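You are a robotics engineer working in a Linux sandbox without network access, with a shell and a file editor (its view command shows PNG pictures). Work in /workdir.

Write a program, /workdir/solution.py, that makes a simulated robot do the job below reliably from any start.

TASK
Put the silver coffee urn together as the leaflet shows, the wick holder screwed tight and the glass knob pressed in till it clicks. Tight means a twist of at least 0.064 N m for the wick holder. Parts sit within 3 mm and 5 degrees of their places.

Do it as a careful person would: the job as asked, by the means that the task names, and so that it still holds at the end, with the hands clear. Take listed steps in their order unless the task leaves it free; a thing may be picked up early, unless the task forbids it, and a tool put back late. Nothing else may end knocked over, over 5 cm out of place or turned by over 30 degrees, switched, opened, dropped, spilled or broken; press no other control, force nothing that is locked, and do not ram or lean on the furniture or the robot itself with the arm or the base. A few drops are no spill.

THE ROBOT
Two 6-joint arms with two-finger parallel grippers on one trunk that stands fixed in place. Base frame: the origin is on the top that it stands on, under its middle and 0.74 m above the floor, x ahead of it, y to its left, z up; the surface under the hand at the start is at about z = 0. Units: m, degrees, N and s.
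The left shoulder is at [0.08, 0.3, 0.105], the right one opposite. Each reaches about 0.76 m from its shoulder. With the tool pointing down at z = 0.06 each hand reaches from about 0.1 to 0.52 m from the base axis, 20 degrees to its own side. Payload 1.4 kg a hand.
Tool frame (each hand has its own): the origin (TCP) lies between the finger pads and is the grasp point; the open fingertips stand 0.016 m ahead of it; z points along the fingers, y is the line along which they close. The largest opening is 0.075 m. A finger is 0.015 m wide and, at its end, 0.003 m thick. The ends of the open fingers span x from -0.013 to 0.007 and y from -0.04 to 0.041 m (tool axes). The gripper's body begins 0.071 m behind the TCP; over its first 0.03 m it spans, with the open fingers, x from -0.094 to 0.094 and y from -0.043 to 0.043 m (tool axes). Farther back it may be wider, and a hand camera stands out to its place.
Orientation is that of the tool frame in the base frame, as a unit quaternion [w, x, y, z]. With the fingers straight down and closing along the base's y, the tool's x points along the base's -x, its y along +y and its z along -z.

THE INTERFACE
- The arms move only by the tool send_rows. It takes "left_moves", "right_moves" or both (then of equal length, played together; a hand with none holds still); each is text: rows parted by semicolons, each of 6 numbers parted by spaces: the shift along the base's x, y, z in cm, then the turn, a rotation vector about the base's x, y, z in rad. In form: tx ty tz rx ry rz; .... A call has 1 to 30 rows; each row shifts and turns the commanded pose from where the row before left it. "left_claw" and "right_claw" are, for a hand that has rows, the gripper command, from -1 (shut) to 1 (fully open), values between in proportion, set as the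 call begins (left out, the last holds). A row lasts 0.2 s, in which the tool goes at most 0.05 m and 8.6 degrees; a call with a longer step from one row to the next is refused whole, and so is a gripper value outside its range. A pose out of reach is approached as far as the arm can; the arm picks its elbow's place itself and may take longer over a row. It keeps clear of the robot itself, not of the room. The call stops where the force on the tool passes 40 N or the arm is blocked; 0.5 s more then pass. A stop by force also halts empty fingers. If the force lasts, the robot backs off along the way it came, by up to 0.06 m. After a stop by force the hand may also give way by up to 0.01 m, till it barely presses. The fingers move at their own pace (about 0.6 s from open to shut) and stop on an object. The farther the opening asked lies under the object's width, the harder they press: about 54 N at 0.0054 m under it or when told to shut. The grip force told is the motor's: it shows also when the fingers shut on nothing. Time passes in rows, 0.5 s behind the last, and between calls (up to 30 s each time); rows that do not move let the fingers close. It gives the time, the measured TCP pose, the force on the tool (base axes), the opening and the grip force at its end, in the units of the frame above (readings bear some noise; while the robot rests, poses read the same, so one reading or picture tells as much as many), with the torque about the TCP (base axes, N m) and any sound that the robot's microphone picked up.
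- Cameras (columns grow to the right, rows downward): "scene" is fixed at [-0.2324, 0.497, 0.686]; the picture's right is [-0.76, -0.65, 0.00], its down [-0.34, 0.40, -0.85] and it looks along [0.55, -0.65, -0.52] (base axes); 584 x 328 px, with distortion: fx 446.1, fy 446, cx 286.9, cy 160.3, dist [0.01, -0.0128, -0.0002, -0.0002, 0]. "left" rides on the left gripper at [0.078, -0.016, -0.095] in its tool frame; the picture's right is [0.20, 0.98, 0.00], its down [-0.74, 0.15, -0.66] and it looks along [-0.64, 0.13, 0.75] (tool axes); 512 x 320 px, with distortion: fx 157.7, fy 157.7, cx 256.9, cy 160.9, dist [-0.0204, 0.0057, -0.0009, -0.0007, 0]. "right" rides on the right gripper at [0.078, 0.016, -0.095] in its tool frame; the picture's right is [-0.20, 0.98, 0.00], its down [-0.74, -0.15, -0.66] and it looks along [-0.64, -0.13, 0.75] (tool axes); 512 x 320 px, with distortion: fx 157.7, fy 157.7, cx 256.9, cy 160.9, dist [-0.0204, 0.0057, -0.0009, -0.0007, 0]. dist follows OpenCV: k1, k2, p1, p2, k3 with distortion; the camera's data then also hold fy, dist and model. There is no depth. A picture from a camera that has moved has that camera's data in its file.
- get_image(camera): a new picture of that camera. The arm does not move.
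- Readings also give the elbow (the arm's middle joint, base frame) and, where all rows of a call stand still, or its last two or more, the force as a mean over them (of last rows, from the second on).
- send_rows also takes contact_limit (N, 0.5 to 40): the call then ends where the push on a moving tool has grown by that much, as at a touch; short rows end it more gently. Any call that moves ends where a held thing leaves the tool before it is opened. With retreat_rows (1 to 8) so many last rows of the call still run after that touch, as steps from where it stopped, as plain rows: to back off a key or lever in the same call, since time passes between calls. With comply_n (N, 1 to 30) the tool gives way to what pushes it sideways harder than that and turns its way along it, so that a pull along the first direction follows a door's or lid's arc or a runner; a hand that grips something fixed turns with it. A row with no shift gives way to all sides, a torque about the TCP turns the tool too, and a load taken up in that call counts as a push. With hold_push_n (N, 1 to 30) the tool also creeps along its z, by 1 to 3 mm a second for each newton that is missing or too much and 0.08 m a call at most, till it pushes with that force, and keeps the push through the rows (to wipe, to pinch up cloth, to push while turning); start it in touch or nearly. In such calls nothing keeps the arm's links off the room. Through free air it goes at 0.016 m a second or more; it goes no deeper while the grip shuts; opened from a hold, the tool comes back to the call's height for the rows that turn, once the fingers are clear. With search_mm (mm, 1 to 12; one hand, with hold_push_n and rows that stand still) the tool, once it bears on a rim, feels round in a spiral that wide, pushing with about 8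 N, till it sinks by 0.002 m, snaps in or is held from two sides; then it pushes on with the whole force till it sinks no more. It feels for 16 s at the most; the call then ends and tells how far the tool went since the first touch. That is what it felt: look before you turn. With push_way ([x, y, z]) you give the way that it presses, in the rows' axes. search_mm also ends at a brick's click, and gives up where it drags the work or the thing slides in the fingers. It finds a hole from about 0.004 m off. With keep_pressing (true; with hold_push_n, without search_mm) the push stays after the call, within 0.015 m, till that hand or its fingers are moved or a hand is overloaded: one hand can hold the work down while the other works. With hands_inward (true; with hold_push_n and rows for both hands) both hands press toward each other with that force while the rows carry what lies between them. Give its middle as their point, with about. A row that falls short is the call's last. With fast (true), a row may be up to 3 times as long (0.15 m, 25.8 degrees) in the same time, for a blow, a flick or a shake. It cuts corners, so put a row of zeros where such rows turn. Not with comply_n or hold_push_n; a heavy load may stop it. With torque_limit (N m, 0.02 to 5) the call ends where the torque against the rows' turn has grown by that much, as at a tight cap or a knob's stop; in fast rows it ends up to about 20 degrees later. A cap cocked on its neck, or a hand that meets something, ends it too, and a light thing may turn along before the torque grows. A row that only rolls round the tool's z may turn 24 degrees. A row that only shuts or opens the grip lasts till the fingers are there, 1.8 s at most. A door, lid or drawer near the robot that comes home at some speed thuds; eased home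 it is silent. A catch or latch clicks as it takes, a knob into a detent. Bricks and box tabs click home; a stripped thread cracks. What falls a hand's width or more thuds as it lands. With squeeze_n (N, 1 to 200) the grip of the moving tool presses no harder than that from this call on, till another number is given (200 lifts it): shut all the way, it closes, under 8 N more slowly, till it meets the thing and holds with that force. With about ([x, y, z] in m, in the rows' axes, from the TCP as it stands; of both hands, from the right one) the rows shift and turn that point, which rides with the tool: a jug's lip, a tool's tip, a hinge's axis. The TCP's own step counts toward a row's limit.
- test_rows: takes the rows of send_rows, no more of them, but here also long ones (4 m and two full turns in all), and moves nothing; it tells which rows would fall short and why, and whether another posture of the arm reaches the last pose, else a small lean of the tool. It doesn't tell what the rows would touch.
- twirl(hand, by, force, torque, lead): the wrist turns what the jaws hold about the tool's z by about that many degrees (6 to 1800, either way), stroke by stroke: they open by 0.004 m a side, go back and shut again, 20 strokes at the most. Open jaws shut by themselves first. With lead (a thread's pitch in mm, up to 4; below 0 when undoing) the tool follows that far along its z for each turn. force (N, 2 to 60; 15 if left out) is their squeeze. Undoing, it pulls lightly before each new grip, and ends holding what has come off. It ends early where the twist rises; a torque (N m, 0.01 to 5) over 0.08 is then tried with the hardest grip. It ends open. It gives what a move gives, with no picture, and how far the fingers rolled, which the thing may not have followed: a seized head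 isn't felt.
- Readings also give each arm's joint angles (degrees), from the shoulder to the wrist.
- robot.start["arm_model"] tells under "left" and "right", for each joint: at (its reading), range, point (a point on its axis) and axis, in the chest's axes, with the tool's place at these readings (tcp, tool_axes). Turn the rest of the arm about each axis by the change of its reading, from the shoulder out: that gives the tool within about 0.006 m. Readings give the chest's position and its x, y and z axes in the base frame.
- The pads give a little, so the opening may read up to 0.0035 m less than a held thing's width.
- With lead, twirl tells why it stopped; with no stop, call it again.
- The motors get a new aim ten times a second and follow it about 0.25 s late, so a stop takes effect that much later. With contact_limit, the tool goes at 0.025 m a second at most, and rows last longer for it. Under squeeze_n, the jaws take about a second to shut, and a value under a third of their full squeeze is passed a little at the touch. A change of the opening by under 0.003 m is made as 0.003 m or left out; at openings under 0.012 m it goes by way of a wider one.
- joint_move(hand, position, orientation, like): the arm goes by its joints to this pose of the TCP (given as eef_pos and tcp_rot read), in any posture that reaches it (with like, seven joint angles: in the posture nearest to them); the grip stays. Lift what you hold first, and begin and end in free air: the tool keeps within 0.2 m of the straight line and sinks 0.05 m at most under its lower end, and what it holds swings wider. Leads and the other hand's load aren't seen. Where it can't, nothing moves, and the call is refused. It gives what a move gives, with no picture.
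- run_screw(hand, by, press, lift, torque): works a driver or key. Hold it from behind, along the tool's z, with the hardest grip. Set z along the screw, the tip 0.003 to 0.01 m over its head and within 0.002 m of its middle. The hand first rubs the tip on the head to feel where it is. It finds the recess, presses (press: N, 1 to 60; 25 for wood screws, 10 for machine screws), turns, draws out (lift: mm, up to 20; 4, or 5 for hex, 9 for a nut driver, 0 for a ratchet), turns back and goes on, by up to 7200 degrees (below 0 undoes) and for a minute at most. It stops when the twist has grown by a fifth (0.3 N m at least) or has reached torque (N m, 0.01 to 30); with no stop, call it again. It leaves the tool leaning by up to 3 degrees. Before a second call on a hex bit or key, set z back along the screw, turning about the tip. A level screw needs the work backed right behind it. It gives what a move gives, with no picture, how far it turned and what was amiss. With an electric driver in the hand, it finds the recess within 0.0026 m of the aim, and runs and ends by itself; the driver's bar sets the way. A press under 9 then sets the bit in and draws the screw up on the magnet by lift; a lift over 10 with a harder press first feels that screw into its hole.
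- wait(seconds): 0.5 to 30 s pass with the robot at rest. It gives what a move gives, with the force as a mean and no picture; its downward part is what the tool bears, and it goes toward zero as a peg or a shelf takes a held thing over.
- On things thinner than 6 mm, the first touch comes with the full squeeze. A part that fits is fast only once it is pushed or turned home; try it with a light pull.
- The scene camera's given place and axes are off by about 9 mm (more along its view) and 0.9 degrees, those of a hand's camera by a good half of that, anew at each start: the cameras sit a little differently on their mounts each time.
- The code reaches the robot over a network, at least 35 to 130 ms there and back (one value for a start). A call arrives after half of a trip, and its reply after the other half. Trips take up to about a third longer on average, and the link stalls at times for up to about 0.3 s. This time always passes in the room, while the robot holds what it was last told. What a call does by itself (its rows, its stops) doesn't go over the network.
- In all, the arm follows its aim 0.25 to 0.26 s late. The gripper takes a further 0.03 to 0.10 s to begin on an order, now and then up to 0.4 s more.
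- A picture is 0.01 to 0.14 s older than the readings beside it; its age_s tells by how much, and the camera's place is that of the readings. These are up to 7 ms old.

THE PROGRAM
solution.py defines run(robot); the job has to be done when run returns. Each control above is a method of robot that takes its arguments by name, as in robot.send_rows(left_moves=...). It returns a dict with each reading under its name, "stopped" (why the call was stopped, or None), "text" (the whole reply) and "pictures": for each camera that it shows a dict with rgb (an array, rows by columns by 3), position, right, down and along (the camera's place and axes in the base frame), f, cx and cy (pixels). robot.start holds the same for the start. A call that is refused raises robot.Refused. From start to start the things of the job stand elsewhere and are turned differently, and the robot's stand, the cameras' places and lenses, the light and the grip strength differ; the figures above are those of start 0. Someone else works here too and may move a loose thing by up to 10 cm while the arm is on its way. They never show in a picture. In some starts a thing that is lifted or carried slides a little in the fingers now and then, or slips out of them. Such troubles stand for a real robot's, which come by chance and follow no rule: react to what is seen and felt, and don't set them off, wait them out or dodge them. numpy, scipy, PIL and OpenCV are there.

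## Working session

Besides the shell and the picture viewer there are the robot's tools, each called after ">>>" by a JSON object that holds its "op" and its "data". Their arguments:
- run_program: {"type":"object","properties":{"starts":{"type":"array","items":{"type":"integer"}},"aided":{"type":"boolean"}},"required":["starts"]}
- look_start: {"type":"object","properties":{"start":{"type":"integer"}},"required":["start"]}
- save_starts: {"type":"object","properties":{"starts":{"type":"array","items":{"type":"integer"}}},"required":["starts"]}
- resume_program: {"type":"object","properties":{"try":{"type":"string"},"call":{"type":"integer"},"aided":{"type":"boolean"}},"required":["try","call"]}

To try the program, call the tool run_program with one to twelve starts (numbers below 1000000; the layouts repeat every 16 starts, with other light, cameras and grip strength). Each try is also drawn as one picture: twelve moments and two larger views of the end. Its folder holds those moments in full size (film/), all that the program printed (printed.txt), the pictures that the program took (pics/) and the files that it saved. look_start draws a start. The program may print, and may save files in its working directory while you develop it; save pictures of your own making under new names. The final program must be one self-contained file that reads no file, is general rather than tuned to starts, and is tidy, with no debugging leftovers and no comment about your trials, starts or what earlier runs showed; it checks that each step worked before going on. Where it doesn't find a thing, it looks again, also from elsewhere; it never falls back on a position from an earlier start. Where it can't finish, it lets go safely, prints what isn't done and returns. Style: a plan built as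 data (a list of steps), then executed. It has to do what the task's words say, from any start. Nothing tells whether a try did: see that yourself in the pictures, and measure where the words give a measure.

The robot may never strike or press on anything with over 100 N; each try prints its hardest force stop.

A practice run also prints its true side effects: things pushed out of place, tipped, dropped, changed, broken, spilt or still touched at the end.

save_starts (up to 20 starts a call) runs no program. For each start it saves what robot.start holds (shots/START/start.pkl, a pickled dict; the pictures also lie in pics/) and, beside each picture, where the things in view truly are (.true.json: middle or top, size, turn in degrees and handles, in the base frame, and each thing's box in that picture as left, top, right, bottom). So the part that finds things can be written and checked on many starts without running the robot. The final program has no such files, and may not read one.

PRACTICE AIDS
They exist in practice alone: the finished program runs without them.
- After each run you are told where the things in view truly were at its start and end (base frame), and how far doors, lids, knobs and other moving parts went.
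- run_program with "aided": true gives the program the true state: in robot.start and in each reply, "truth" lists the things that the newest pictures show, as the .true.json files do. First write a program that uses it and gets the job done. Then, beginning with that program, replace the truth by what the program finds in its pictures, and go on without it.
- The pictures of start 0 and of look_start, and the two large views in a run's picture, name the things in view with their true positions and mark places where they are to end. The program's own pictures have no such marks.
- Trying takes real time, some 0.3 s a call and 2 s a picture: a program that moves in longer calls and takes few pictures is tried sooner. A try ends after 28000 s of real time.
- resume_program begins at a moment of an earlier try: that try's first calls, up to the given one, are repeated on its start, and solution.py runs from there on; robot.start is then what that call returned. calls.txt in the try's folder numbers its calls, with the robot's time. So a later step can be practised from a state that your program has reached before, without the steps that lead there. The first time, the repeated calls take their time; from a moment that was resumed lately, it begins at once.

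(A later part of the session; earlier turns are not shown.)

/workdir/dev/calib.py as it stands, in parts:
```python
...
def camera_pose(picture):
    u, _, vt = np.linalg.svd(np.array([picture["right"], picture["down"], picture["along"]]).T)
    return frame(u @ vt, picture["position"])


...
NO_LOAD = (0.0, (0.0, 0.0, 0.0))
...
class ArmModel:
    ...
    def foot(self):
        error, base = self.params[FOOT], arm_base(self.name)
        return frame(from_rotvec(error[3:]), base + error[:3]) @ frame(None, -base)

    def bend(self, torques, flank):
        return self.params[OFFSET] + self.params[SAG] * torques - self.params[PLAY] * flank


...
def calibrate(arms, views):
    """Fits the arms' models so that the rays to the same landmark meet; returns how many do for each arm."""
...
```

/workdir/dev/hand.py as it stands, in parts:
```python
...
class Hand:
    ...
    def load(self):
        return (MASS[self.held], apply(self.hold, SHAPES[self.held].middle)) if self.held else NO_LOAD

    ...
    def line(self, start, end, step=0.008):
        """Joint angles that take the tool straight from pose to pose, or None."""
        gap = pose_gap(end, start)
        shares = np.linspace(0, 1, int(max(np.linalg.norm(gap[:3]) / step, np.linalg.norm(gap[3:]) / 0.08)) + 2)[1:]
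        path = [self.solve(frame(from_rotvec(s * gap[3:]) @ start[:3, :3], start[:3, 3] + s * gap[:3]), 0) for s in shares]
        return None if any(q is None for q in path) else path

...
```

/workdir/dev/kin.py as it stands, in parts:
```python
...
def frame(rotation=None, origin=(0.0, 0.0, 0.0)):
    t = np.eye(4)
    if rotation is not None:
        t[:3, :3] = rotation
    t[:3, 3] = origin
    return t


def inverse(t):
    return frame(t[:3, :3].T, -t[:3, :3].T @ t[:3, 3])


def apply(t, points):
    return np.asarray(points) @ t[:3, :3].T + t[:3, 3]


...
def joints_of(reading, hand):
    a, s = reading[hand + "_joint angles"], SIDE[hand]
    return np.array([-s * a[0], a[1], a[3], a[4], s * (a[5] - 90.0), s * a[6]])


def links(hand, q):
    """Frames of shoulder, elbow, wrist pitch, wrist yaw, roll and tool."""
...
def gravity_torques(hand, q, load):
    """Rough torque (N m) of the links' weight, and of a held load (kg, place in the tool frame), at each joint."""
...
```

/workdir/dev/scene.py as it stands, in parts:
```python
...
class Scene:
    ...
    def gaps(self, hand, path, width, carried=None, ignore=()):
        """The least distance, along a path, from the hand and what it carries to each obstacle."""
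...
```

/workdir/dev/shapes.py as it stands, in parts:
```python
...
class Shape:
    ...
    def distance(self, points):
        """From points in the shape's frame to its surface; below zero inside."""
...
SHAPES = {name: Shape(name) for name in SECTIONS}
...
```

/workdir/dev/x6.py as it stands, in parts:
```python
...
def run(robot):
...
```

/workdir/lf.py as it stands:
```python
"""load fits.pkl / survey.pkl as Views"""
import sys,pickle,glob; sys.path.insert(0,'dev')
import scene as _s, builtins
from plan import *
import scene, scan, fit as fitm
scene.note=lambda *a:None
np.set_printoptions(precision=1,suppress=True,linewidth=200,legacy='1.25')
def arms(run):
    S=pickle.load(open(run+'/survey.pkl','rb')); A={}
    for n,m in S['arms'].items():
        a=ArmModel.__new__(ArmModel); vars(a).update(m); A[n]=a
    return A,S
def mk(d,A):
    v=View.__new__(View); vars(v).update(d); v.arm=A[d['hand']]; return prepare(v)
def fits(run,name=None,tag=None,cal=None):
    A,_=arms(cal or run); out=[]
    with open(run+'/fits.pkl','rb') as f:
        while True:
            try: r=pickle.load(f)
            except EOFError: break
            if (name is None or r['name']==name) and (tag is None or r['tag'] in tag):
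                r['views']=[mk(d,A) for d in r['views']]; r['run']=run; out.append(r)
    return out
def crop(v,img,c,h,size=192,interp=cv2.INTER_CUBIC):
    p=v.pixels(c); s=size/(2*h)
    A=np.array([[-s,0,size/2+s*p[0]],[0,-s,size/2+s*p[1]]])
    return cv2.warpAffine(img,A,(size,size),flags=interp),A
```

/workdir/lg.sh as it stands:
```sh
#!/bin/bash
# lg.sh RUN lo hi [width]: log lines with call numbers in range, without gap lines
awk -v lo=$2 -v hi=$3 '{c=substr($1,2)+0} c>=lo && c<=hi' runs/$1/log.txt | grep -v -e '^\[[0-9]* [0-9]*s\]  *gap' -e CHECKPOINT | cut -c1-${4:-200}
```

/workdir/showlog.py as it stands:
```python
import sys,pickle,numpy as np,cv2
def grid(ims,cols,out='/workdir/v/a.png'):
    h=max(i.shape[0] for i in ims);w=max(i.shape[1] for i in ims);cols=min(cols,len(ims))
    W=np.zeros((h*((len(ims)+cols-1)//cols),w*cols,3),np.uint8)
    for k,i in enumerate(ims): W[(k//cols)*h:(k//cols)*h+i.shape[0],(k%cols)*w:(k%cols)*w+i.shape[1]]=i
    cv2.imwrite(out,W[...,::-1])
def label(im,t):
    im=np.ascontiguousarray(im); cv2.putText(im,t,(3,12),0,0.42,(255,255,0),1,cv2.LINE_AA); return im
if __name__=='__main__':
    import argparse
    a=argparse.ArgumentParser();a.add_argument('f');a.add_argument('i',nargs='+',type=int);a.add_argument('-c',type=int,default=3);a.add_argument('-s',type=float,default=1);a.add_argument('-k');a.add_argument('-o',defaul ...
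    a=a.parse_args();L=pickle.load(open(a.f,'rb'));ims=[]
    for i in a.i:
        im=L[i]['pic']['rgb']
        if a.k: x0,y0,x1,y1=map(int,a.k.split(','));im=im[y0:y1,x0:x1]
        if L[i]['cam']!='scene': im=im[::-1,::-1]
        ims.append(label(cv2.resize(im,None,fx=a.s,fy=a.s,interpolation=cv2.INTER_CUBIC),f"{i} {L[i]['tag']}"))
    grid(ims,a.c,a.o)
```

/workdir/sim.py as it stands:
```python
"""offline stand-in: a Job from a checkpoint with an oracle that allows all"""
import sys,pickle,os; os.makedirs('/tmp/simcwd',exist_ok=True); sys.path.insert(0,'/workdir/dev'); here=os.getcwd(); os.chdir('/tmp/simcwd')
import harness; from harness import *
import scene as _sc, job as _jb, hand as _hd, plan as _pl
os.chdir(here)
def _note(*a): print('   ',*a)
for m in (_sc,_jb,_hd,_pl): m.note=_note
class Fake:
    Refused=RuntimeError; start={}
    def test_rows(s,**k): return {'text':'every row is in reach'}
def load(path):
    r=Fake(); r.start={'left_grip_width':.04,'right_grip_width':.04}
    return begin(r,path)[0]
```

```bash
cd /workdir; ls shots | tr '\n' ' '; python3 - <<'E'
import json,glob
for s in (0,1,6,10,12,13):
    seen=set()
    for f in glob.glob(f'shots/{s}/**/*.true.json',recursive=True):
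        d=json.load(open(f)); d=d if isinstance(d,list) else d.get('things',d)
        for t in d:
            if any(k in t['name'] for k in ('rail','shirt','napkin','leaflet','board')) or not any(k in t['name'] for k in ('urn','burner','wick','stem','basket','spreader','knob')):
                seen.add((t['name'][:14],tuple(t.get('centre') or t.get('top') or []),tuple(t.get('size',[])),t.get('yaw')))
    print(s); [print('   ',*x) for x in sorted(seen)]
E
```

```text
0 1 10 11 12 13 14 15 2 3 4 5 6 7 8 9 0
    basket board (0.305, -0.545, 0.004) (0.24, 0.21, 0.008) -90.0
    gallery rail (0.57, 0.23, 0.021) (0.156, 0.016, 0.042) 0.0
    gallery rail (0.57, 0.273, 0.021) (0.156, 0.016, 0.042) 0.0
    gallery rail (0.57, 0.316, 0.021) (0.156, 0.016, 0.042) 0.0
    gallery rail (0.57, 0.359, 0.021) (0.156, 0.016, 0.042) 0.0
    red napkin (0.315, 0.264, 0.022) () None
1
    basket board (0.305, -0.145, 0.004) (0.24, 0.21, 0.008) -90.0
    folded t-shirt (0.555, -0.364, 0.01) (0.189, 0.229, 0.021) 89.0
    folded t-shirt (0.565, -0.36, 0.031) (0.189, 0.229, 0.021) 91.0
    napkin holder (0.558, 0.47, 0.011) (0.24, 0.24, 0.022) -90.0
    pot board (0.305, 0.315, 0.004) (0.24, 0.21, 0.008) -90.0
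    sailboat t-shi (0.296, -0.497, 0.032) () None
6
    basket board (0.305, -0.145, 0.004) (0.24, 0.21, 0.008) -90.0
    folded t-shirt (0.555, -0.364, 0.01) (0.189, 0.229, 0.021) 89.0
    folded t-shirt (0.565, -0.36, 0.031) (0.189, 0.229, 0.021) 91.0
    napkin holder (0.558, 0.47, 0.011) (0.24, 0.24, 0.022) -90.0
    pot board (0.303, 0.312, 0.004) (0.24, 0.21, 0.008) -89.0
    sailboat t-shi (0.296, -0.497, 0.032) () None
10
    basket board (0.305, -0.545, 0.004) (0.24, 0.21, 0.008) -90.0
    gallery rail (0.57, 0.23, 0.021) (0.156, 0.016, 0.042) 0.0
    gallery rail (0.57, 0.273, 0.021) (0.156, 0.016, 0.042) 0.0
    gallery rail (0.57, 0.316, 0.021) (0.156, 0.016, 0.042) 0.0
    gallery rail (0.57, 0.359, 0.021) (0.156, 0.016, 0.042) 0.0
    red napkin (0.315, 0.264, 0.022) () None
12
    basket board (0.305, -0.145, 0.004) (0.24, 0.21, 0.008) -90.0
    folded t-shirt (0.555, -0.364, 0.01) (0.189, 0.229, 0.021) 89.0
    folded t-shirt (0.565, -0.36, 0.031) (0.189, 0.229, 0.021) 91.0
    napkin holder (0.558, 0.47, 0.011) (0.24, 0.24, 0.022) -90.0
    pot board (0.276, 0.341, 0.004) (0.24, 0.21, 0.008) -77.0
    sailboat t-shi (0.296, -0.497, 0.032) () None
    urn leaflet (0.531, 0.038, 0.133) (0.42, 0.193, 0.265) -91.0
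13
    basket board (0.251, -0.154, 0.004) (0.24, 0.21, 0.008) -88.0
    folded t-shirt (0.505, -0.364, 0.01) (0.189, 0.229, 0.021) 89.0
    folded t-shirt (0.515, -0.36, 0.031) (0.189, 0.229, 0.021) 91.0
    napkin holder (0.508, 0.47, 0.011) (0.24, 0.24, 0.022) -90.0
    pot board (0.255, 0.315, 0.004) (0.24, 0.21, 0.008) -90.0
    sailboat t-shi (0.246, -0.497, 0.032) () None
    urn leaflet (0.513, -0.003, 0.133) (0.42, 0.193, 0.265) -99.0
```

View /workdir/start0/pics/000_scene.png

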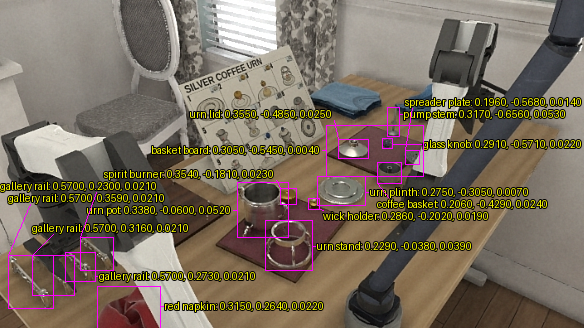

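```bash
cd /workdir; python3 - <<'E'
import pickle,numpy as np
def tr(run,name):
    last=None
    with open(run+'/fits.pkl','rb') as f:
        while True:
            try: r=pickle.load(f)
            except EOFError: break
            t=r['truth'].get(name)
            if t and (last is None or np.linalg.norm(np.array(t['centre'])-last['centre'])>0.004): print(run[-2:],name,t['centre'],t['tilt'],t['call'],'prev seen',last and last['call'],r['tag'],r['name'])
            last=t
tr('runs/021_start45','urn lid')
E
for r in 019_start37 021_start52; do grep -h -e '!!.*le[af]' -e '^.\{0,20\}grasp \(pot\|burner\|spreader\)' runs/$r/log.txt | cut -c1-190 | head -7; done;  grep -h -e 'lid' runs/021_start45/log.txt | cut -c1-170 | head -12
```

```text
45 urn lid [0.276, -0.147, 0.025] 0 89 prev seen None inspect burner
45 urn lid [0.199, -0.087, 0.025] 0 1173 prev seen 1054 trial knob
[87 110s] grasp burner left [-51.4 -13.4 140.6 54.8 -1.5 35. ] pitch 0
[221 378s] grasp pot left [ 12.7 -2.7 115.7 47.8 -0.5 -1.1] pitch 20
[230 396s]  !! stopped in row 6 (left hand): the held thing left the tool; the commanded pose is now the measured one {} 
[243 411s] grasp pot left [-10.6 -0.4 113.2 48.5 -0.8 -1.6] pitch 20
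[340 604s] grasp spreader right [ 61.4 -30.8 151.6 38.1 -25.2 -41.6] pitch 20
[187 102s] grasp burner left [-39.8 -6.6 132.8 55.3 0.6 -16.1] pitch 0
[194 123s]  !! stopped in row 3 (left hand): the held thing left the tool; the commanded pose is now the measured one {} 
[314 138s] grasp burner left [-38. -6.8 133. 55.3 0.5 -9.3] pitch 0
[506 426s] grasp pot left [ 12.1 -2.5 115. 48.4 -0.4 -1.6] pitch 20
[755 632s] grasp spreader right [ 27.8 -29.2 148.5 41.6 -9.1 -25.1] pitch 20
[768 655s]  !! stopped in row 6 (right hand): the held thing left the tool; the commanded pose is now the measured one {} 
[76 74s] search lid [0.79, 0.15, 0.22, 0.15, 0.22] 0.79 [ 272.5 -144.8 7.4] 0.4
[76 74s]  lid [ 272.6 -144.9 23.8] tilt 0.4 true@76 [ 276. -147. 25.] yaw 95.0 tilt 0
```

```bash
cd /workdir; awk '$1>=226 && $1<=230' runs/019_start37/moves.txt | cut -c1-120;  awk '$1>=191 && $1<=194' runs/021_start52/moves.txt | cut -c1-120; awk '$1>=760 && $1<=768' runs/021_start52/moves.txt | cut -c1-120; ./lg.sh 021_start45 1054 1180 170 | tail -8; awk '$1>=1120 && $1<=1173' runs/021_start45/moves.txt | cut -c1-130 | tail -12
```

```text
226 left rows 11 {} tcp [345.2 363.2  86.3] lag [-0.1 -0.3  0.3] F [-0.1, 0.5, -0.4] T [0.0, 0.03, 0.02] w 0.0159 0.0
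227 left rows 1 {'squeeze_n': 200, 'left_claw': -1.0} tcp [345.4 363.3  86.2] lag [ 0.1 -0.4  0.2] F [0.0, -0.1, 0.1] T 
228 left rows 3 {} tcp [344.5 363.1 102.4] lag [-5.8  0.2 -8.9] F [0.0, -0.5, -5.6] T [0.13, -0.05, 0.0] w 0.0044 50.6
230 left rows 6 {} tcp [357.6 246.4 177.3] lag [ 0.5  2.  -0.2] F [-0.8, 0.9, 0.4] T [-0.03, 0.02, -0.01] w 0.0 38.7
192 left rows 15 {} tcp [206.6 200.2  30.5] lag [-0.1  0.2 -0. ] F [0.8, -1.0, 1.1] T [0.02, -0.01, -0.03] w 0.0591 0.1
193 left rows 1 {'squeeze_n': 30, 'left_claw': -1.0} tcp [206.8 200.5  30.5] lag [-0.2  0.2 -0. ] F [0.3, -1.6, -0.4] T 
194 left rows 3 {} tcp [206.6 200.7  49.7] lag [ 0.   0.2 -1.3] F [3.1, -2.0, 0.7] T [-0.02, 0.02, 0.02] w 0.0186 0.0
760 right rows 14 {} tcp [ 217.7 -225.3   27.5] lag [ 2.8  1.9 -0.9] F [0.9, 0.1, -0.2] T [0.04, 0.01, 0.06] w 0.0271 0.
761 right rows 11 {} tcp [ 213.7 -228.    28.4] lag [ 1.5  0.5 -0.5] F [-1.5, 0.1, -1.4] T [0.01, 0.0, 0.01] w 0.0271 0.
762 right rows 11 {} tcp [ 215.7 -227.6   28.5] lag [ 3.   0.4 -0.5] F [0.2, 1.5, -1.9] T [0.04, -0.03, -0.05] w 0.0271 
763 right rows 1 {'squeeze_n': 200, 'right_claw': -1.0} tcp [ 215.6 -228.1   28.6] lag [ 2.8  0.2 -0.3] F [0.4, 0.4, 0.4
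764 right rows 3 {} tcp [ 215.5 -228.    46. ] lag [ 2.1  0.6 -3.3] F [0.8, -0.5, -3.7] T [0.04, -0.05, 0.0] w 0.012 59.
768 right rows 17 {} tcp [ 273.3 -138.7  130.4] lag [   2.4 -213.9  -67. ] F [0.6, -0.3, 0.1] T [0.0, 0.0, -0.01] w 0.0 
[1172 788s]  !! None {'stops so far': 1} 
[1173 788s] trial knob score 0.39 [40. 31. 35. 34. 33. 26.] at [ 270.2 -227.6 6. ] tilt 0.0 moved [ 0.6 0.8 -1.5] [-0. 0. 0.] true@1173 [ 272. -230. 22.] yaw -38.0 tilt 0
[1176 792s]  !! None {'the right forearm leant on something, up to 13 N': '', 'stops so far': 1} LEANT
[1177 796s]  !! None {'stops so far': 1} 
[1178 798s]  !! None {'stops so far': 1} 
[1179 799s]  !! None {'stops so far': 1} 
[1180 802s]  !! None {'stops so far': 1} 
[1180 802s] Traceback (most recent call last):
1137 right rows 7 {'right_claw': 1.0} tcp [ 266.9 -229.6   59.3] lag [1.9 0.5 2.5] F [0.7, -1.3, 1.4] T [0.03, 0.03, 0.1] w 0.0749
1140 right rows 8 {'right_claw': 1.0} tcp [ 284.6 -223.9   63.3] lag [1.8 0.2 9.9] F [0.3, 0.8, -0.1] T [-0.01, -0.02, -0.02] w 0.
1150 right rows 8 {'right_claw': 1.0} tcp [ 321.2 -198.2  120.7] lag [-0.7 -0.2 -1.8] F [1.6, -0.9, 0.1] T [0.02, 0.03, 0.03] w 0.
1151 right rows 12 {'right_claw': 1.0} tcp [ 262.2 -222.2   40.8] lag [ 0.4 -0.3 -0.4] F [1.2, 0.5, 1.5] T [0.0, 0.16, 0.09] w 0.0
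1155 right rows 5 {'right_claw': 1.0} tcp [ 261.1 -232.5  125.2] lag [ 0.2  0.1 -2.7] F [0.7, 2.2, -1.4] T [0.08, -0.06, -0.05] w 
1156 right rows 5 {'right_claw': 1.0} tcp [ 251.4 -228.7   49.9] lag [-0.1  0.7 -0.5] F [1.4, 5.0, 3.0] T [-0.07, 0.07, -0.09] w 0
1160 right rows 6 {'right_claw': 1.0} tcp [ 266.7 -166.1  141.9] lag [ 0.4 -1.4 -2.3] F [3.1, -1.4, 1.9] T [0.01, 0.05, -0.05] w 0
1161 right rows 6 {'right_claw': 1.0} tcp [ 263.  -235.2   43.3] lag [0.2 0.7 1.9] F [-1.0, 1.9, 1.2] T [-0.04, 0.02, -0.07] w 0.0
1164 right rows 9 {'right_claw': 1.0} tcp [ 268.  -238.5   40.1] lag [-2.1 -0.  -1.2] F [-1.8, 2.6, -0.8] T [-0.03, -0.01, -0.04] 
1168 right rows 11 {'right_claw': 1.0} tcp [ 324.9 -262.2  150.6] lag [-2.3 -0.3 -3.7] F [-0.3, -1.5, -3.9] T [0.04, -0.05, 0.11] 
1169 right rows 7 {'right_claw': 1.0} tcp [ 267.  -230.2   58.3] lag [ 2.  -0.1  1.6] F [2.0, -0.9, 1.8] T [0.0, -0.03, 0.09] w 0.
1172 right rows 8 {'right_claw': 1.0} tcp [ 284.1 -223.3   57.8] lag [1.3 0.8 4.4] F [-6.9, -1.6, 2.7] T [0.02, -0.11, -0.05] w 0.
```

```bash
cd /workdir; cat > arm1.py <<'E'
from lf import *
import re
def load(p):
    out=[]
    with open(p,'rb') as f:
        while True:
            try: out.append(pickle.load(f))
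            except EOFError: return out
for run in ('runs/021_start56','runs/021_start50','runs/021_start45','runs/021_start43','runs/021_start46','runs/021_start49'):
    A,_=arms(run); C=load(run+'/calls.pkl'); F=[(r['call'],r['poses']) for r in load(run+'/fits.pkl')]
    leant={int(m) for m in re.findall(r'^\[(\d+) .*LEANT',open(run+'/log.txt').read(),re.M)}
    rows=[]; prev={}
    for c in C:
        poses=([p for k,p in F if k<=c['call']] or [F[0][1]])[-1]; a=A[c['hand']]
        q=c['motors']+a.bend(gravity_torques(a.name,c['motors'],NO_LOAD),0); q0=prev.get(c['hand'],q); prev[c['hand']]=q
        if c['call']<100: continue
        best={}
        for qq in np.linspace(q0,q,4)[1:]:
            sh,el,pi,ya,ro,_=links(a.name,qq)
            seg={'up':apply(sh,np.linspace((0,0,0),(0,0,.264),9)),'fore':apply(el,np.linspace((.03,0,.06),(.245,0,.06),9)),'diag':apply(el,np.linspace((0,0,0),(.245,0,.06),9)),'wrist':apply(pi,np.linspace((0,0,0),(0,0,-.074),4))}
            for k,P in seg.items():
                P=apply(a.foot,P); d=[(SHAPES[n].distance(apply(inverse(p),P)),n) for n,p in poses.items() if n!='knob']; m,n=min(((x.min(),n) for x,n in d))
                best[k]=min(best.get(k,(9,)),(round(m*1000),n))
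        rows.append((min(v[0] for v in best.values()),c['call'],c['call'] in leant,best))
    print(run[-2:],sorted(leant))
    for r in sorted(rows,key=lambda r:r[0])[:3]+[r for r in rows if r[2]][:3]: print('   ',r[1:])
E
python3 arm1.py
```

```text
56 [798, 799, 800, 801]
    (194, False, {'up': (9,), 'fore': (9,), 'diag': (9,), 'wrist': (9,)})
    (195, False, {'up': (9,), 'fore': (9,), 'diag': (9,), 'wrist': (9,)})
    (197, False, {'up': (9,), 'fore': (9,), 'diag': (9,), 'wrist': (9,)})
    (798, True, {'up': (9,), 'fore': (9,), 'diag': (9,), 'wrist': (9,)})
    (799, True, {'up': (9,), 'fore': (9,), 'diag': (9,), 'wrist': (9,)})
    (800, True, {'up': (9,), 'fore': (9,), 'diag': (9,), 'wrist': (9,)})
50 [1112]
    (191, False, {'up': (9,), 'fore': (9,), 'diag': (9,), 'wrist': (9,)})
    (192, False, {'up': (9,), 'fore': (9,), 'diag': (9,), 'wrist': (9,)})
    (194, False, {'up': (9,), 'fore': (9,), 'diag': (9,), 'wrist': (9,)})
    (1112, True, {'up': (9,), 'fore': (9,), 'diag': (9,), 'wrist': (9,)})
45 [1140, 1176]
    (265, False, {'up': (9,), 'fore': (9,), 'diag': (9,), 'wrist': (9,)})
    (269, False, {'up': (9,), 'fore': (9,), 'diag': (9,), 'wrist': (9,)})
    (270, False, {'up': (9,), 'fore': (9,), 'diag': (9,), 'wrist': (9,)})
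    (1140, True, {'up': (9,), 'fore': (9,), 'diag': (9,), 'wrist': (9,)})
    (1176, True, {'up': (9,), 'fore': (9,), 'diag': (9,), 'wrist': (9,)})
43 []
    (190, False, {'up': (9,), 'fore': (9,), 'diag': (9,), 'wrist': (9,)})
    (191, False, {'up': (9,), 'fore': (9,), 'diag': (9,), 'wrist': (9,)})
    (193, False, {'up': (9,), 'fore': (9,), 'diag': (9,), 'wrist': (9,)})
46 []
    (186, False, {'up': (9,), 'fore': (9,), 'diag': (9,), 'wrist': (9,)})
    (187, False, {'up': (9,), 'fore': (9,), 'diag': (9,), 'wrist': (9,)})
    (189, False, {'up': (9,), 'fore': (9,), 'diag': (9,), 'wrist': (9,)})
49 []
    (188, False, {'up': (9,), 'fore': (9,), 'diag': (9,), 'wrist': (9,)})
    (189, False, {'up': (9,), 'fore': (9,), 'diag': (9,), 'wrist': (9,)})
    (191, False, {'up': (9,), 'fore': (9,), 'diag': (9,), 'wrist': (9,)})
```

```bash
cd /workdir; sed -i 's/best.get(k,(9,))/best.get(k,(999,))/; s/\[:3\]+\[r for r in rows if r\[2\]\]\[:3\]/[:2]+[r for r in rows if r[2]][:2]/' arm1.py; python3 arm1.py
```

```text
56 [798, 799, 800, 801]
    (801, True, {'up': (156, 'lid'), 'fore': (89, 'lid'), 'diag': (89, 'lid'), 'wrist': (61, 'lid')})
    (799, True, {'up': (156, 'lid'), 'fore': (97, 'lid'), 'diag': (97, 'lid'), 'wrist': (66, 'lid')})
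    (798, True, {'up': (156, 'lid'), 'fore': (104, 'lid'), 'diag': (104, 'lid'), 'wrist': (71, 'lid')})
    (799, True, {'up': (156, 'lid'), 'fore': (97, 'lid'), 'diag': (97, 'lid'), 'wrist': (66, 'lid')})
50 [1112]
    (854, False, {'up': (156, 'pot'), 'fore': (106, 'lid'), 'diag': (106, 'lid'), 'wrist': (74, 'pot')})
    (855, False, {'up': (156, 'pot'), 'fore': (106, 'lid'), 'diag': (106, 'lid'), 'wrist': (74, 'pot')})
    (1112, True, {'up': (156, 'pot'), 'fore': (107, 'lid'), 'diag': (107, 'lid'), 'wrist': (85, 'pot')})
45 [1140, 1176]
    (334, False, {'up': (106, 'burner'), 'fore': (188, 'pot'), 'diag': (188, 'pot'), 'wrist': (139, 'pot')})
    (335, False, {'up': (106, 'burner'), 'fore': (188, 'pot'), 'diag': (188, 'pot'), 'wrist': (139, 'pot')})
    (1140, True, {'up': (119, 'spreader'), 'fore': (190, 'pot'), 'diag': (190, 'pot'), 'wrist': (162, 'pot')})
    (1176, True, {'up': (119, 'spreader'), 'fore': (183, 'pot'), 'diag': (183, 'pot'), 'wrist': (160, 'pot')})
43 []
    (399, False, {'up': (88, 'stand'), 'fore': (187, 'pot'), 'diag': (187, 'pot'), 'wrist': (183, 'pot')})
    (403, False, {'up': (88, 'stand'), 'fore': (188, 'stand'), 'diag': (188, 'stand'), 'wrist': (188, 'stand')})
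46 []
    (962, False, {'up': (156, 'lid'), 'fore': (86, 'lid'), 'diag': (86, 'lid'), 'wrist': (71, 'lid')})
    (961, False, {'up': (156, 'lid'), 'fore': (86, 'lid'), 'diag': (86, 'lid'), 'wrist': (72, 'lid')})
49 []
    (983, False, {'up': (156, 'lid'), 'fore': (81, 'lid'), 'diag': (81, 'lid'), 'wrist': (78, 'lid')})
    (984, False, {'up': (156, 'lid'), 'fore': (81, 'lid'), 'diag': (81, 'lid'), 'wrist': (78, 'lid')})
```

```bash
cd /workdir; cat > arm2.py <<'E'
from lf import *
from showlog import grid
ims=[]
for s in (1,3,5,8):
    st=pickle.load(open(f'shots/{s}/start.pkl','rb')); pic=st['pictures']['scene']; T=inverse(camera_pose(pic)); Z=3
    im=cv2.resize(np.ascontiguousarray(pic['rgb']),None,fx=Z,fy=Z,interpolation=cv2.INTER_CUBIC); 
    def pr(p): a=apply(T,p); return (a[...,:2]/a[...,2:]*pic['f']+(pic['cx'],pic['cy']))*Z,a[...,2]
    for h in ('left','right'):
        sh,el,pi,ya,ro,tool=links(h,joints_of(st,h))
        B=[(apply(sh,(0,0,z)),.04) for z in (0.1,.2,.264)]+[(apply(el,(x,0,.06)),.04) for x in (.03,.13,.245)]+[(apply(pi,(0,0,-.074)),.04),(apply(tool,(-.044,0,-.125)),.045),(apply(tool,(.078,0,-.095)),.02)]
        for p,r in B:
            q,d=pr(p); cv2.circle(im,tuple(np.int32(q)),int(r*pic['f']/d*Z),(255,0,0),1,cv2.LINE_AA)
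        for f in (pi,tool):
            for k,c in enumerate(((255,0,0),(0,255,0),(0,0,255))): cv2.line(im,tuple(np.int32(pr(f[:3,3])[0])),tuple(np.int32(pr(f[:3,3]+.05*f[:3,k])[0])),c,1,cv2.LINE_AA)
    ims.append(im)
cv2.imwrite('v/a.png',cv2.resize(np.vstack(ims[:2]),None,fx=.7,fy=.7,interpolation=cv2.INTER_AREA)[...,::-1])
E
python3 arm2.py
```

```text
(no output)
```

View /workdir/v/a.png

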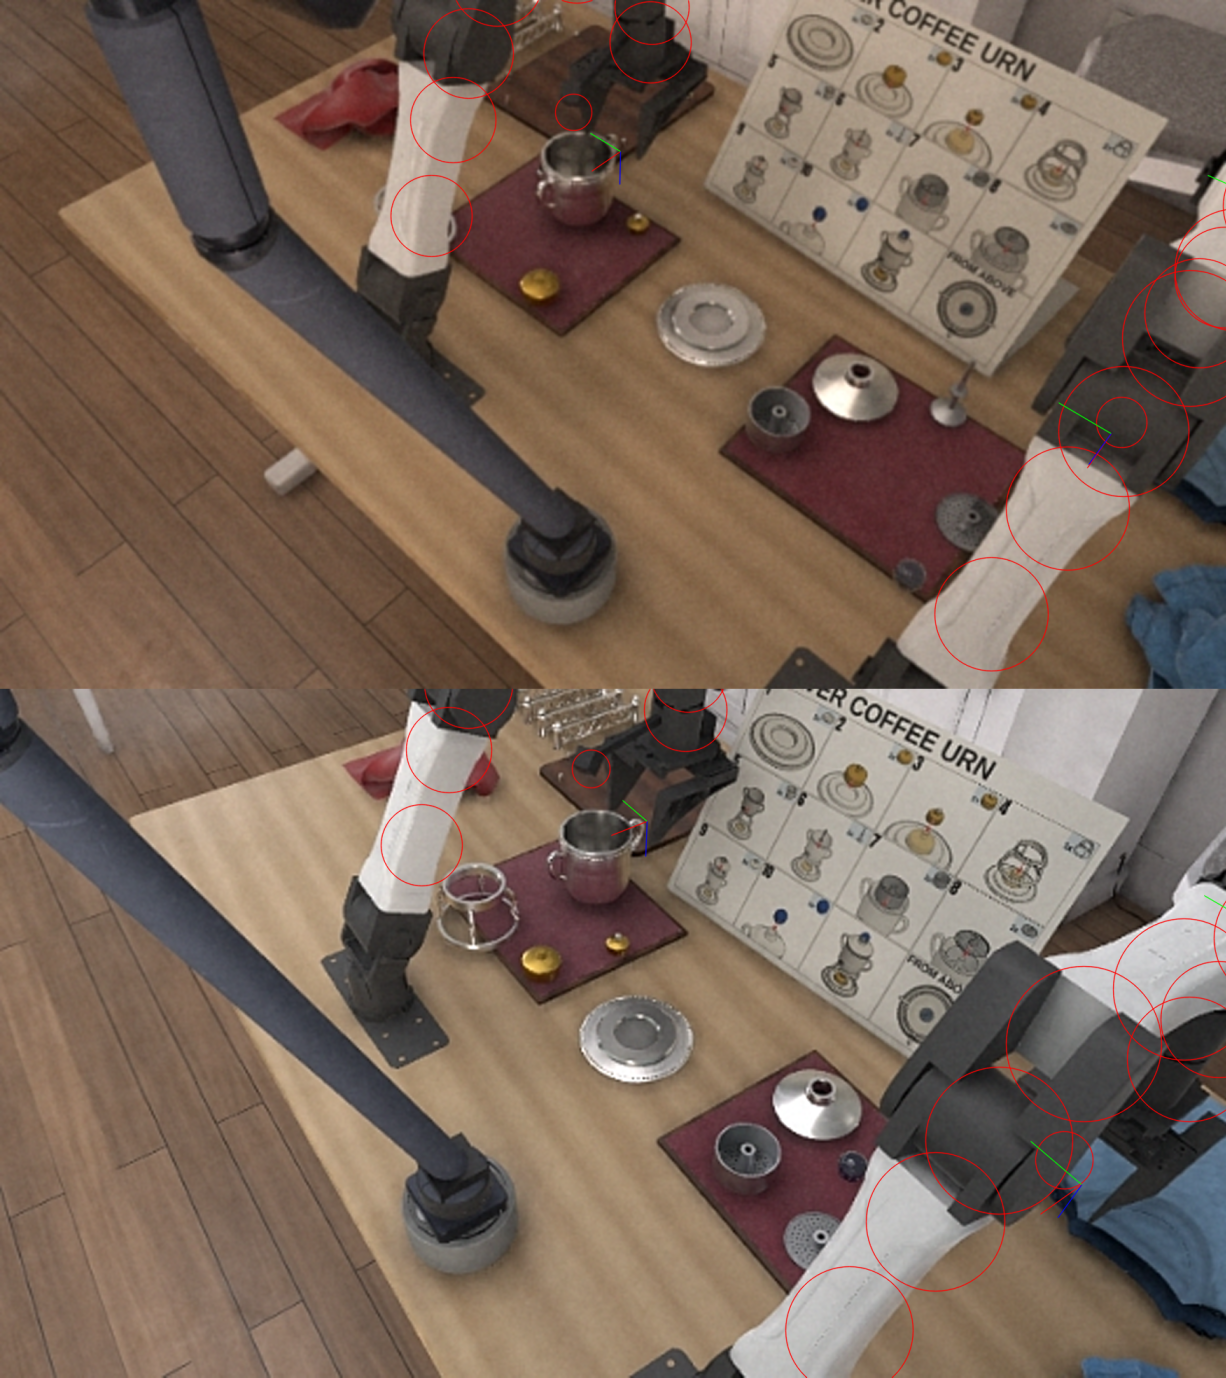

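```bash
cd /workdir; cat > arm1.py <<'E'
from lf import *
import re
def load(p):
    out=[]
    with open(p,'rb') as f:
        while True:
            try: out.append(pickle.load(f))
            except EOFError: return out
for run,calls in (('runs/021_start56',(797,798,799,800,801)),('runs/021_start50',(1112,854)),('runs/021_start45',(1137,1140,1172,1176)),('runs/021_start46',(961,962)),('runs/021_start49',(983,))):
    A,_=arms(run); C=load(run+'/calls.pkl'); F=[(r['call'],r['poses']) for r in load(run+'/fits.pkl')]
    for c in C:
        if c['call'] not in calls: continue
        poses=dict([p for k,p in F if k<=c['call']][-1]); a=A[c['hand']]
        if '45' in run: poses['lid']=frame(None,(0.196,-0.085,0.007))
        q=c['motors']+a.bend(gravity_torques(a.name,c['motors'],NO_LOAD),0); L=[a.foot@f for f in links(a.name,q)]
        P=np.vstack([apply(p,SHAPES[n].skin) for n,p in poses.items() if n!='knob']); t=apply(inverse(L[5]),P); w=apply(inverse(L[2]),P)
        k=np.linalg.norm(t-(-.044,0,-.166),axis=1).argmin(); j=np.linalg.norm(t-(0.078,0,-.095),axis=1).argmin(); m=np.linalg.norm(t-(-0.044,0,-.1),axis=1).argmin()
        print(run[-2:],c['call'],q.round(),'lag',(c['motors']-c['aim']).round(1),'\n     wrist: tool',t[k]*1000,'pitch',w[k]*1000,'| cam',t[j]*1000,'| palm',t[m]*1000)
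E
python3 arm1.py; grep -h LEANT runs/021_start56/log.txt runs/021_start50/log.txt | cut -c1-150
```

```text
56 798 [ 56.  28.  96.  86. -17.  25.] lag [-2.1 -0.5 -0.8 -0.6  0.1 -0.5] 
     wrist: tool [-110.2   25.7 -169.2] pitch [ 49.3  49.7 -85.8] | cam [-107.4   37.6 -167.8] | palm [-113.7   30.1 -158.7]
56 799 [ 55.  29.  98.  79. -17.  25.] lag [-2.7 -3.5 -2.5  1.   0.  -0.1] 
     wrist: tool [-101.6   29.8 -181.3] pitch [ 39.4  53.6 -74.4] | cam [-100.7   34.  -178.3] | palm [-121.4   -6.6 -155.8]
56 800 [ 55.  29.  98.  80. -18.  25.] lag [-2.7 -2.8 -2.4  2.1 -0.9  0. ] 
     wrist: tool [-100.4   29.1 -186.7] pitch [ 38.6  54.2 -69.8] | cam [ -99.7   33.3 -183.7] | palm [-120.8   -7.4 -161.9]
56 801 [ 57.  29.  98.  84. -17.  25.] lag [-0.8 -0.2 -0.2  0.1  0.1  0. ] 
     wrist: tool [-101.5   15.6 -180.1] pitch [ 45.3  40.9 -71.9] | cam [ -99.2   27.7 -178.7] | palm [-119.2   25.6 -151.3]
50 854 [ 46.  33.  96.  72. -21.  41.] lag [ 0.1 -0.5 -0.1  0.1 -0.4  0. ] 
     wrist: tool [ -90.    34.5 -170.6] pitch [ 12.4  54.  -89.8] | cam [ -92.3   33.7 -165.4] | palm [ -98.9   36.1 -156.2]
50 1112 [ 54.   8. 134.  38. -34.  90.] lag [-0.4 -0.  -0.1 -0.3  0.  -0.1] 
     wrist: tool [ -82.9  -71.1 -192. ] pitch [ 70.7  47.1 -75.1] | cam [ -51.6 -119.1 -153.6] | palm [-103.8  -83.4 -137.6]
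45 1137 [ 19. -10. 128.  52.   0.   0.] lag [-0.2 -0.3 -0.3  0.   0.3  0.4] 
     wrist: tool [90.8 43.6 24.8] pitch [-134.9   43.9 -265. ] | cam [104.8  24.3  24.5] | palm [90.8 43.6 24.8]
45 1140 [19. 29. 93. 86.  0.  0.] lag [-0.1 -2.4 -0.2  0.3  0.1  0.5] 
     wrist: tool [ -60.4  241.5 -108.9] pitch [  15.   241.8 -130.6] | cam [70.3 43.9 88.2] | palm [-13.3 125.6  49.7]
45 1172 [19. 30. 93. 85.  0.  0.] lag [-0.1 -1.4  0.1 -0.3  0.3  0.2] 
     wrist: tool [ -55.7  241.2 -114.1] pitch [  11.4  241.5 -124.8] | cam [71.8 42.6 84.2] | palm [-11.  124.8  44.8]
45 1176 [ -1.  24. 104.  83.  19. -30.] lag [ 0.1  0.3 -0.2  0.2 -0.5  0.1] 
     wrist: tool [ 41.5 -55.9  91.4] pitch [-102.    75.9 -320.4] | cam [ 46.9 -45.6  94.8] | palm [ 41.5 -55.9  91.4]
46 961 [ 50.  38.  89.  80. -21.  34.] lag [ 0.1 -0.5 -0.4  0.9 -0.4  0. ] 
     wrist: tool [-108.3   -4.  -196.8] pitch [ 55.6  41.5 -57.5] | cam [ -99.6   38.2 -200.6] | palm [-118.5   -2.4 -183.2]
46 962 [ 50.  38.  89.  80. -22.  34.] lag [ 0.1 -0.   0.   0.  -0.1 -0. ] 
     wrist: tool [-108.1   -4.6 -196.6] pitch [ 55.8  40.8 -57.5] | cam [ -99.5   37.5 -200.5] | palm [-118.3   -3.1 -183. ]
49 983 [ 49.  30. 104.  77. -16.  25.] lag [-0.  -0.1  0.1 -0.1  0.1  0.1] 
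     wrist: tool [-122.4   -7.1 -218.5] pitch [ 74.1  40.1 -31.3] | cam [-121.5  -19.4 -217.4] | palm [-154.7  -12.  -172.1]
[798 836s]  !! None {'the right forearm leant on something, up to 8 N': ''} LEANT
[799 841s]  !! None {'the right forearm leant on something, up to 16 N': ''} LEANT
[800 843s]  !! None {'the right forearm leant on something, up to 17 N': ''} LEANT
[801 847s]  !! None {'the right forearm leant on something, up to 9 N': ''} LEANT
[1112 1163s]  !! None {'the right forearm leant on something, up to 11 N': ''} LEANT
```

```bash
cd /workdir; cat > cl.py <<'E'
from lf import *
import calib,time
from scipy.spatial import cKDTree
def cloud(run):
    A,S=arms(run); views=[mk(d,A) for d in S['views']]
    calibrate(list(A.values()),views)
    ends,rays,miss=calibrate.ends,calibrate.rays,calibrate.miss
    poses=np.array([v.pose for v in views])[ends]; a,b=np.einsum("nkij,nkj->kni",poses[...,:3,:3],rays); base=poses[:,1,:3,3]-poses[:,0,:3,3]
    n=np.cross(a,b); s2=np.sum(n*n,1); ra=np.sum(np.cross(base,b)*n,1)/s2; rb=np.sum(np.cross(base,a)*n,1)/s2
    ok=(np.abs(miss)<0.003)&(s2>0.2**2)&(ra>0.05)&(rb>0.05)&(ra<0.7)
    return poses[ok,0,:3,3]+ra[ok,None]*a[ok],S
if __name__=='__main__':
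    out={r:cloud('runs/021_start%d'%r) for r in (42,43,44,45,48,56)}
    pickle.dump({r:(P,S['poses'],S['table'],S['truth']) for r,(P,S) in out.items()},open('/tmp/cl.pkl','wb'))
E
time python3 cl.py; cat > cl2.py <<'E'
from lf import *
from scipy.spatial import cKDTree
D=pickle.load(open('/tmp/cl.pkl','rb')); ims=[]
for r,(P,poses,table,truth) in D.items():
    im=np.full((330,500,3),255,np.uint8); f=lambda p:(int(280-p[1]*330),int(300-p[0]*330))
    P=P[P[:,2]>table+0.025]; n=np.array([len(x) for x in cKDTree(P).query_ball_point(P,0.01)])
    for p,k in zip(P,n): cv2.circle(im,f(p),1,(190,190,190) if k<6 else (int(min(255,p[2]*1500)),0,int(max(0,255-p[2]*1500))),-1)
    for nme,p in poses.items(): cv2.circle(im,f(p[:3,3]),int(SHAPES[nme].radius*330),(0,160,0),1)
    for y in (.3,-.3): cv2.circle(im,f((.06,y)),15,(0,0,0),1)
    cv2.line(im,f((.425,1)),f((.425,-1)),(0,200,200)); cv2.putText(im,str(r),(3,14),0,.5,(0,0,0)); ims.append(im)
    t=truth.get('urn leaflet'); print(r,len(P),t and (t['centre'],t['yaw']))
cv2.imwrite('v/a.png',np.vstack([np.hstack(ims[k:k+2]) for k in (0,2,4)])[...,::-1])
E
python3 cl2.py
```

```text
42 5682 ([0.57, -0.313, 0.133], -81.0)
43 9364 ([0.585, -0.007, 0.133], -92.0)
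44 8830 ([0.531, 0.038, 0.133], -91.0)
45 8620 ([0.513, -0.003, 0.133], -99.0)
48 6293 ([0.582, -0.316, 0.133], -91.0)
56 7307 ([0.549, 0.011, 0.133], -85.0)
real	0m42.800s
user	0m52.907s
sys	0m6.408s
```

View /workdir/v/a.png

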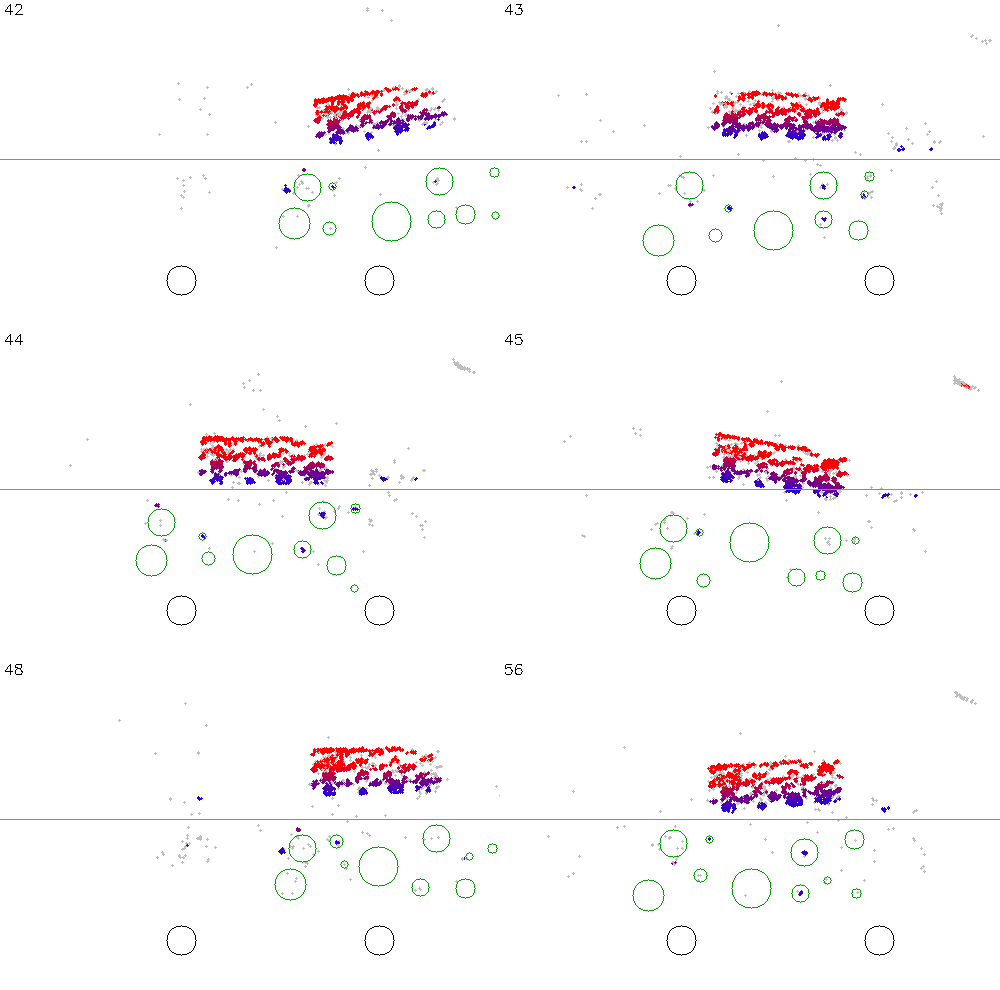

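```bash
cd /workdir; python3 - <<'E'
import pickle,numpy as np,glob,collections
np.set_printoptions(precision=1,suppress=True,linewidth=200,legacy='1.25')
def load(p):
    with open(p,'rb') as f:
        while True:
            try: yield pickle.load(f)
            except EOFError: return
last=None
for r in load('runs/021_start42/fits.pkl'):
    t=r['truth'].get('urn pot')
    if last!=(t['centre'],t['yaw']): print(r['call'],r['tag'],r['name'],t['centre'],t['yaw'],t['call'])
    last=(t['centre'],t['yaw'])
n=0;bl=[]
for run in sorted(glob.glob('runs/021_*')):
    for r in load(run+'/fits.pkl'):
        for v in r['views']:
            n+=1
            if np.percentile(v['rgb'],90)<25: bl.append((run[-2:],r['call'],r['tag'],v['pose'][:3,3].round(3).tolist()))
print(n,bl)
import re
S=collections.defaultdict(list)
for f in glob.glob('runs/02[01]_*/log.txt')+glob.glob('runs/019_*/log.txt'):
    for m in re.finditer(r'\] (inspect|hover|held|base) ([a-z ]+) score ([\d.]+)',open(f).read()): S[m[1],m[2]].append(float(m[3]))
for k in sorted(S): 
    if k[0] in('inspect','base'): print(k,len(S[k]),np.round(np.percentile(S[k],(0,5,25,50,100))*100))
E
awk '$1>=216 && $1<=243' runs/021_start42/moves.txt | cut -c1-125 | head -9
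```

```text
90 inspect burner [0.329, -0.07, 0.052] -173.0 90
220 held burner [0.331, -0.07, 0.052] -173.0 220
243 inspect burner [0.33, -0.08, 0.052] -133.0 243
1372 []
('base', 'burner') 28 [38. 40. 44. 47. 62.]
('base', 'lid') 6 [50. 50. 55. 66. 78.]
('base', 'plinth') 62 [49. 52. 58. 63. 73.]
('base', 'pot') 92 [33. 39. 49. 56. 79.]
('base', 'stand') 28 [39. 41. 45. 48. 58.]
('inspect', 'basket') 30 [51. 51. 56. 62. 74.]
('inspect', 'burner') 40 [ 5. 44. 47. 51. 63.]
('inspect', 'knob') 24 [ 4. 20. 46. 48. 62.]
('inspect', 'lid') 21 [11. 46. 60. 73. 89.]
('inspect', 'pot') 29 [38. 43. 55. 60. 67.]
('inspect', 'spreader') 39 [12. 13. 18. 71. 79.]
('inspect', 'stand') 28 [45. 45. 52. 56. 62.]
('inspect', 'stem') 42 [16. 18. 22. 50. 74.]
('inspect', 'wick holder') 43 [35. 38. 52. 59. 70.]
216 right rows 12 {} tcp [ 218.  -149.2   34.9] lag [ 4.8  2.9 13.9] F [-4.2, -2.4, 11.4] T [0.8, -0.99, 0.18] w 0.0585 0.1
217 right rows 11 {} tcp [ 218.  -148.2   34.9] lag [ 6.   4.9 17. ] F [-4.4, -1.4, 14.3] T [0.98, -1.21, 0.18] w 0.0585 0.2
218 right rows 1 {'squeeze_n': 30, 'right_claw': -1.0} tcp [ 215.3 -149.7   26.2] lag [3.8 3.4 8.7] F [-0.2, 0.4, 7.4] T [0.1
219 right rows 3 {} tcp [ 211.1 -153.2   31.6] lag [ 0.2 -0.8 -1.1] F [-2.8, -1.4, -1.6] T [-0.05, -0.08, -0.05] w 0.0433 26.
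222 right rows 1 {} tcp [ 211.5 -153.    31.4] lag [ 0.5  0.3 -0.2] F [-0.1, 0.4, -0.1] T [-0.04, 0.04, 0.0] w 0.0433 26.3
223 right rows 3 {} tcp [ 207.7 -155.9   35.6] lag [ 0.4 -0.4 -2.3] F [-1.1, -0.4, -3.5] T [-0.02, -0.08, -0.01] w 0.0433 26.
226 right rows 10 {} tcp [ 209.1 -152.6   36.1] lag [-1.2 -0.7 -2.6] F [-0.5, 0.1, -1.5] T [0.0, 0.07, 0.07] w 0.0433 26.2
227 right rows 14 {} tcp [ 210.1 -151.1   27.2] lag [0.5 1.5 7. ] F [-0.9, 0.9, 5.5] T [0.03, -0.07, 0.01] w 0.0433 27.2
228 right rows 12 {} tcp [ 210.9 -152.1   26.8] lag [-3.4 -0.2  1.7] F [-1.5, 0.9, 0.8] T [-0.02, 0.03, -0.02] w 0.0433 26.9
```

```bash
cd /workdir; cat > yw.py <<'E'
from lf import *
for run in sorted(glob.glob('runs/021_*'))+sorted(glob.glob('runs/019_*')):
    A,S=arms(run); o=[]
    for n,t,f in (('pot','urn pot',360),('stand','urn stand',90)):
        p=S['poses'][n]; o.append(round((np.degrees(np.arctan2(p[1,0],p[0,0]))-S['truth'][t]['yaw']+f/4)%f-f/4))
        r=fits(run,n,('inspect',))
        if r: p=r[0]['pose']; o.append(round((np.degrees(np.arctan2(p[1,0],p[0,0]))-r[0]['truth'][t]['yaw']+f/4)%f-f/4))
    print(run[-2:],o,end=' | ')
E
python3 yw.py; cat > yw2.py <<'E'
from sim import *
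job=load('runs/021_start42/'+sorted(f for f in os.listdir('runs/021_start42') if f.startswith('ck_82'))[0]); h=job.hands[1]; sc=job.scene
C=[]
with open('runs/021_start42/calls.pkl','rb') as f:
    while True:
        try: C.append(pickle.load(f))
        except EOFError: break
c=[c for c in C if c['call']==217][0]; h.motors=c['motors']
print(list(sc.poses),sc.gaps(h,[h.joints],0.0585)*1000)
P=apply(inverse(h.tool)@sc.poses['pot'],SHAPES['pot'].skin); P=P[P[:,0].argsort()[::-1]]; print((P[P[:,2]<-0.045][:12]*1000).round())
E
python3 yw2.py
```

```text
42 [-89, 1] | 43 [-90, 270, 1, 2] | 44 [-90, 270, 0, 0] | 45 [270, 270, 0, 0] | 46 [268, 268, 1, 0] | 47 [269, 268, -2, -1] | 48 [-88, -89, 1, 2] | 49 [269, 269, -2, 2] | 50 [270, 270, 1, 1] | 52 [-89, -90, 0, 0] | 55 [269, -1] | 56 [269, 268, -1, -1] | 32 [-89, -89, 1, 1] | 37 [269, 269, 2, 1] | 38 [269, 269, -2, 0] | 41 [270, 270, 0, 1] | ['plinth', 'pot', 'stand', 'lid', 'basket', 'spreader', 'burner', 'stem', 'wick holder', 'knob'] [60.  60.  60.  14.7 60.  60.  11.8 24.8 60.  60.  60.   5.7 60.  60.  60. ]
[[ -50. -111.  -45.]
 [ -50. -111.  -54.]
 [ -50.  -99.  -46.]
 [ -51.  -99.  -54.]
 [ -52. -123.  -45.]
 [ -53. -104.  -54.]
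 [ -53. -123.  -54.]
 [ -53. -116.  -54.]
 [ -54. -110.  -54.]
 [ -55.  -87.  -46.]
 [ -55.  -97.  -54.]
 [ -55.  -92.  -54.]]
```

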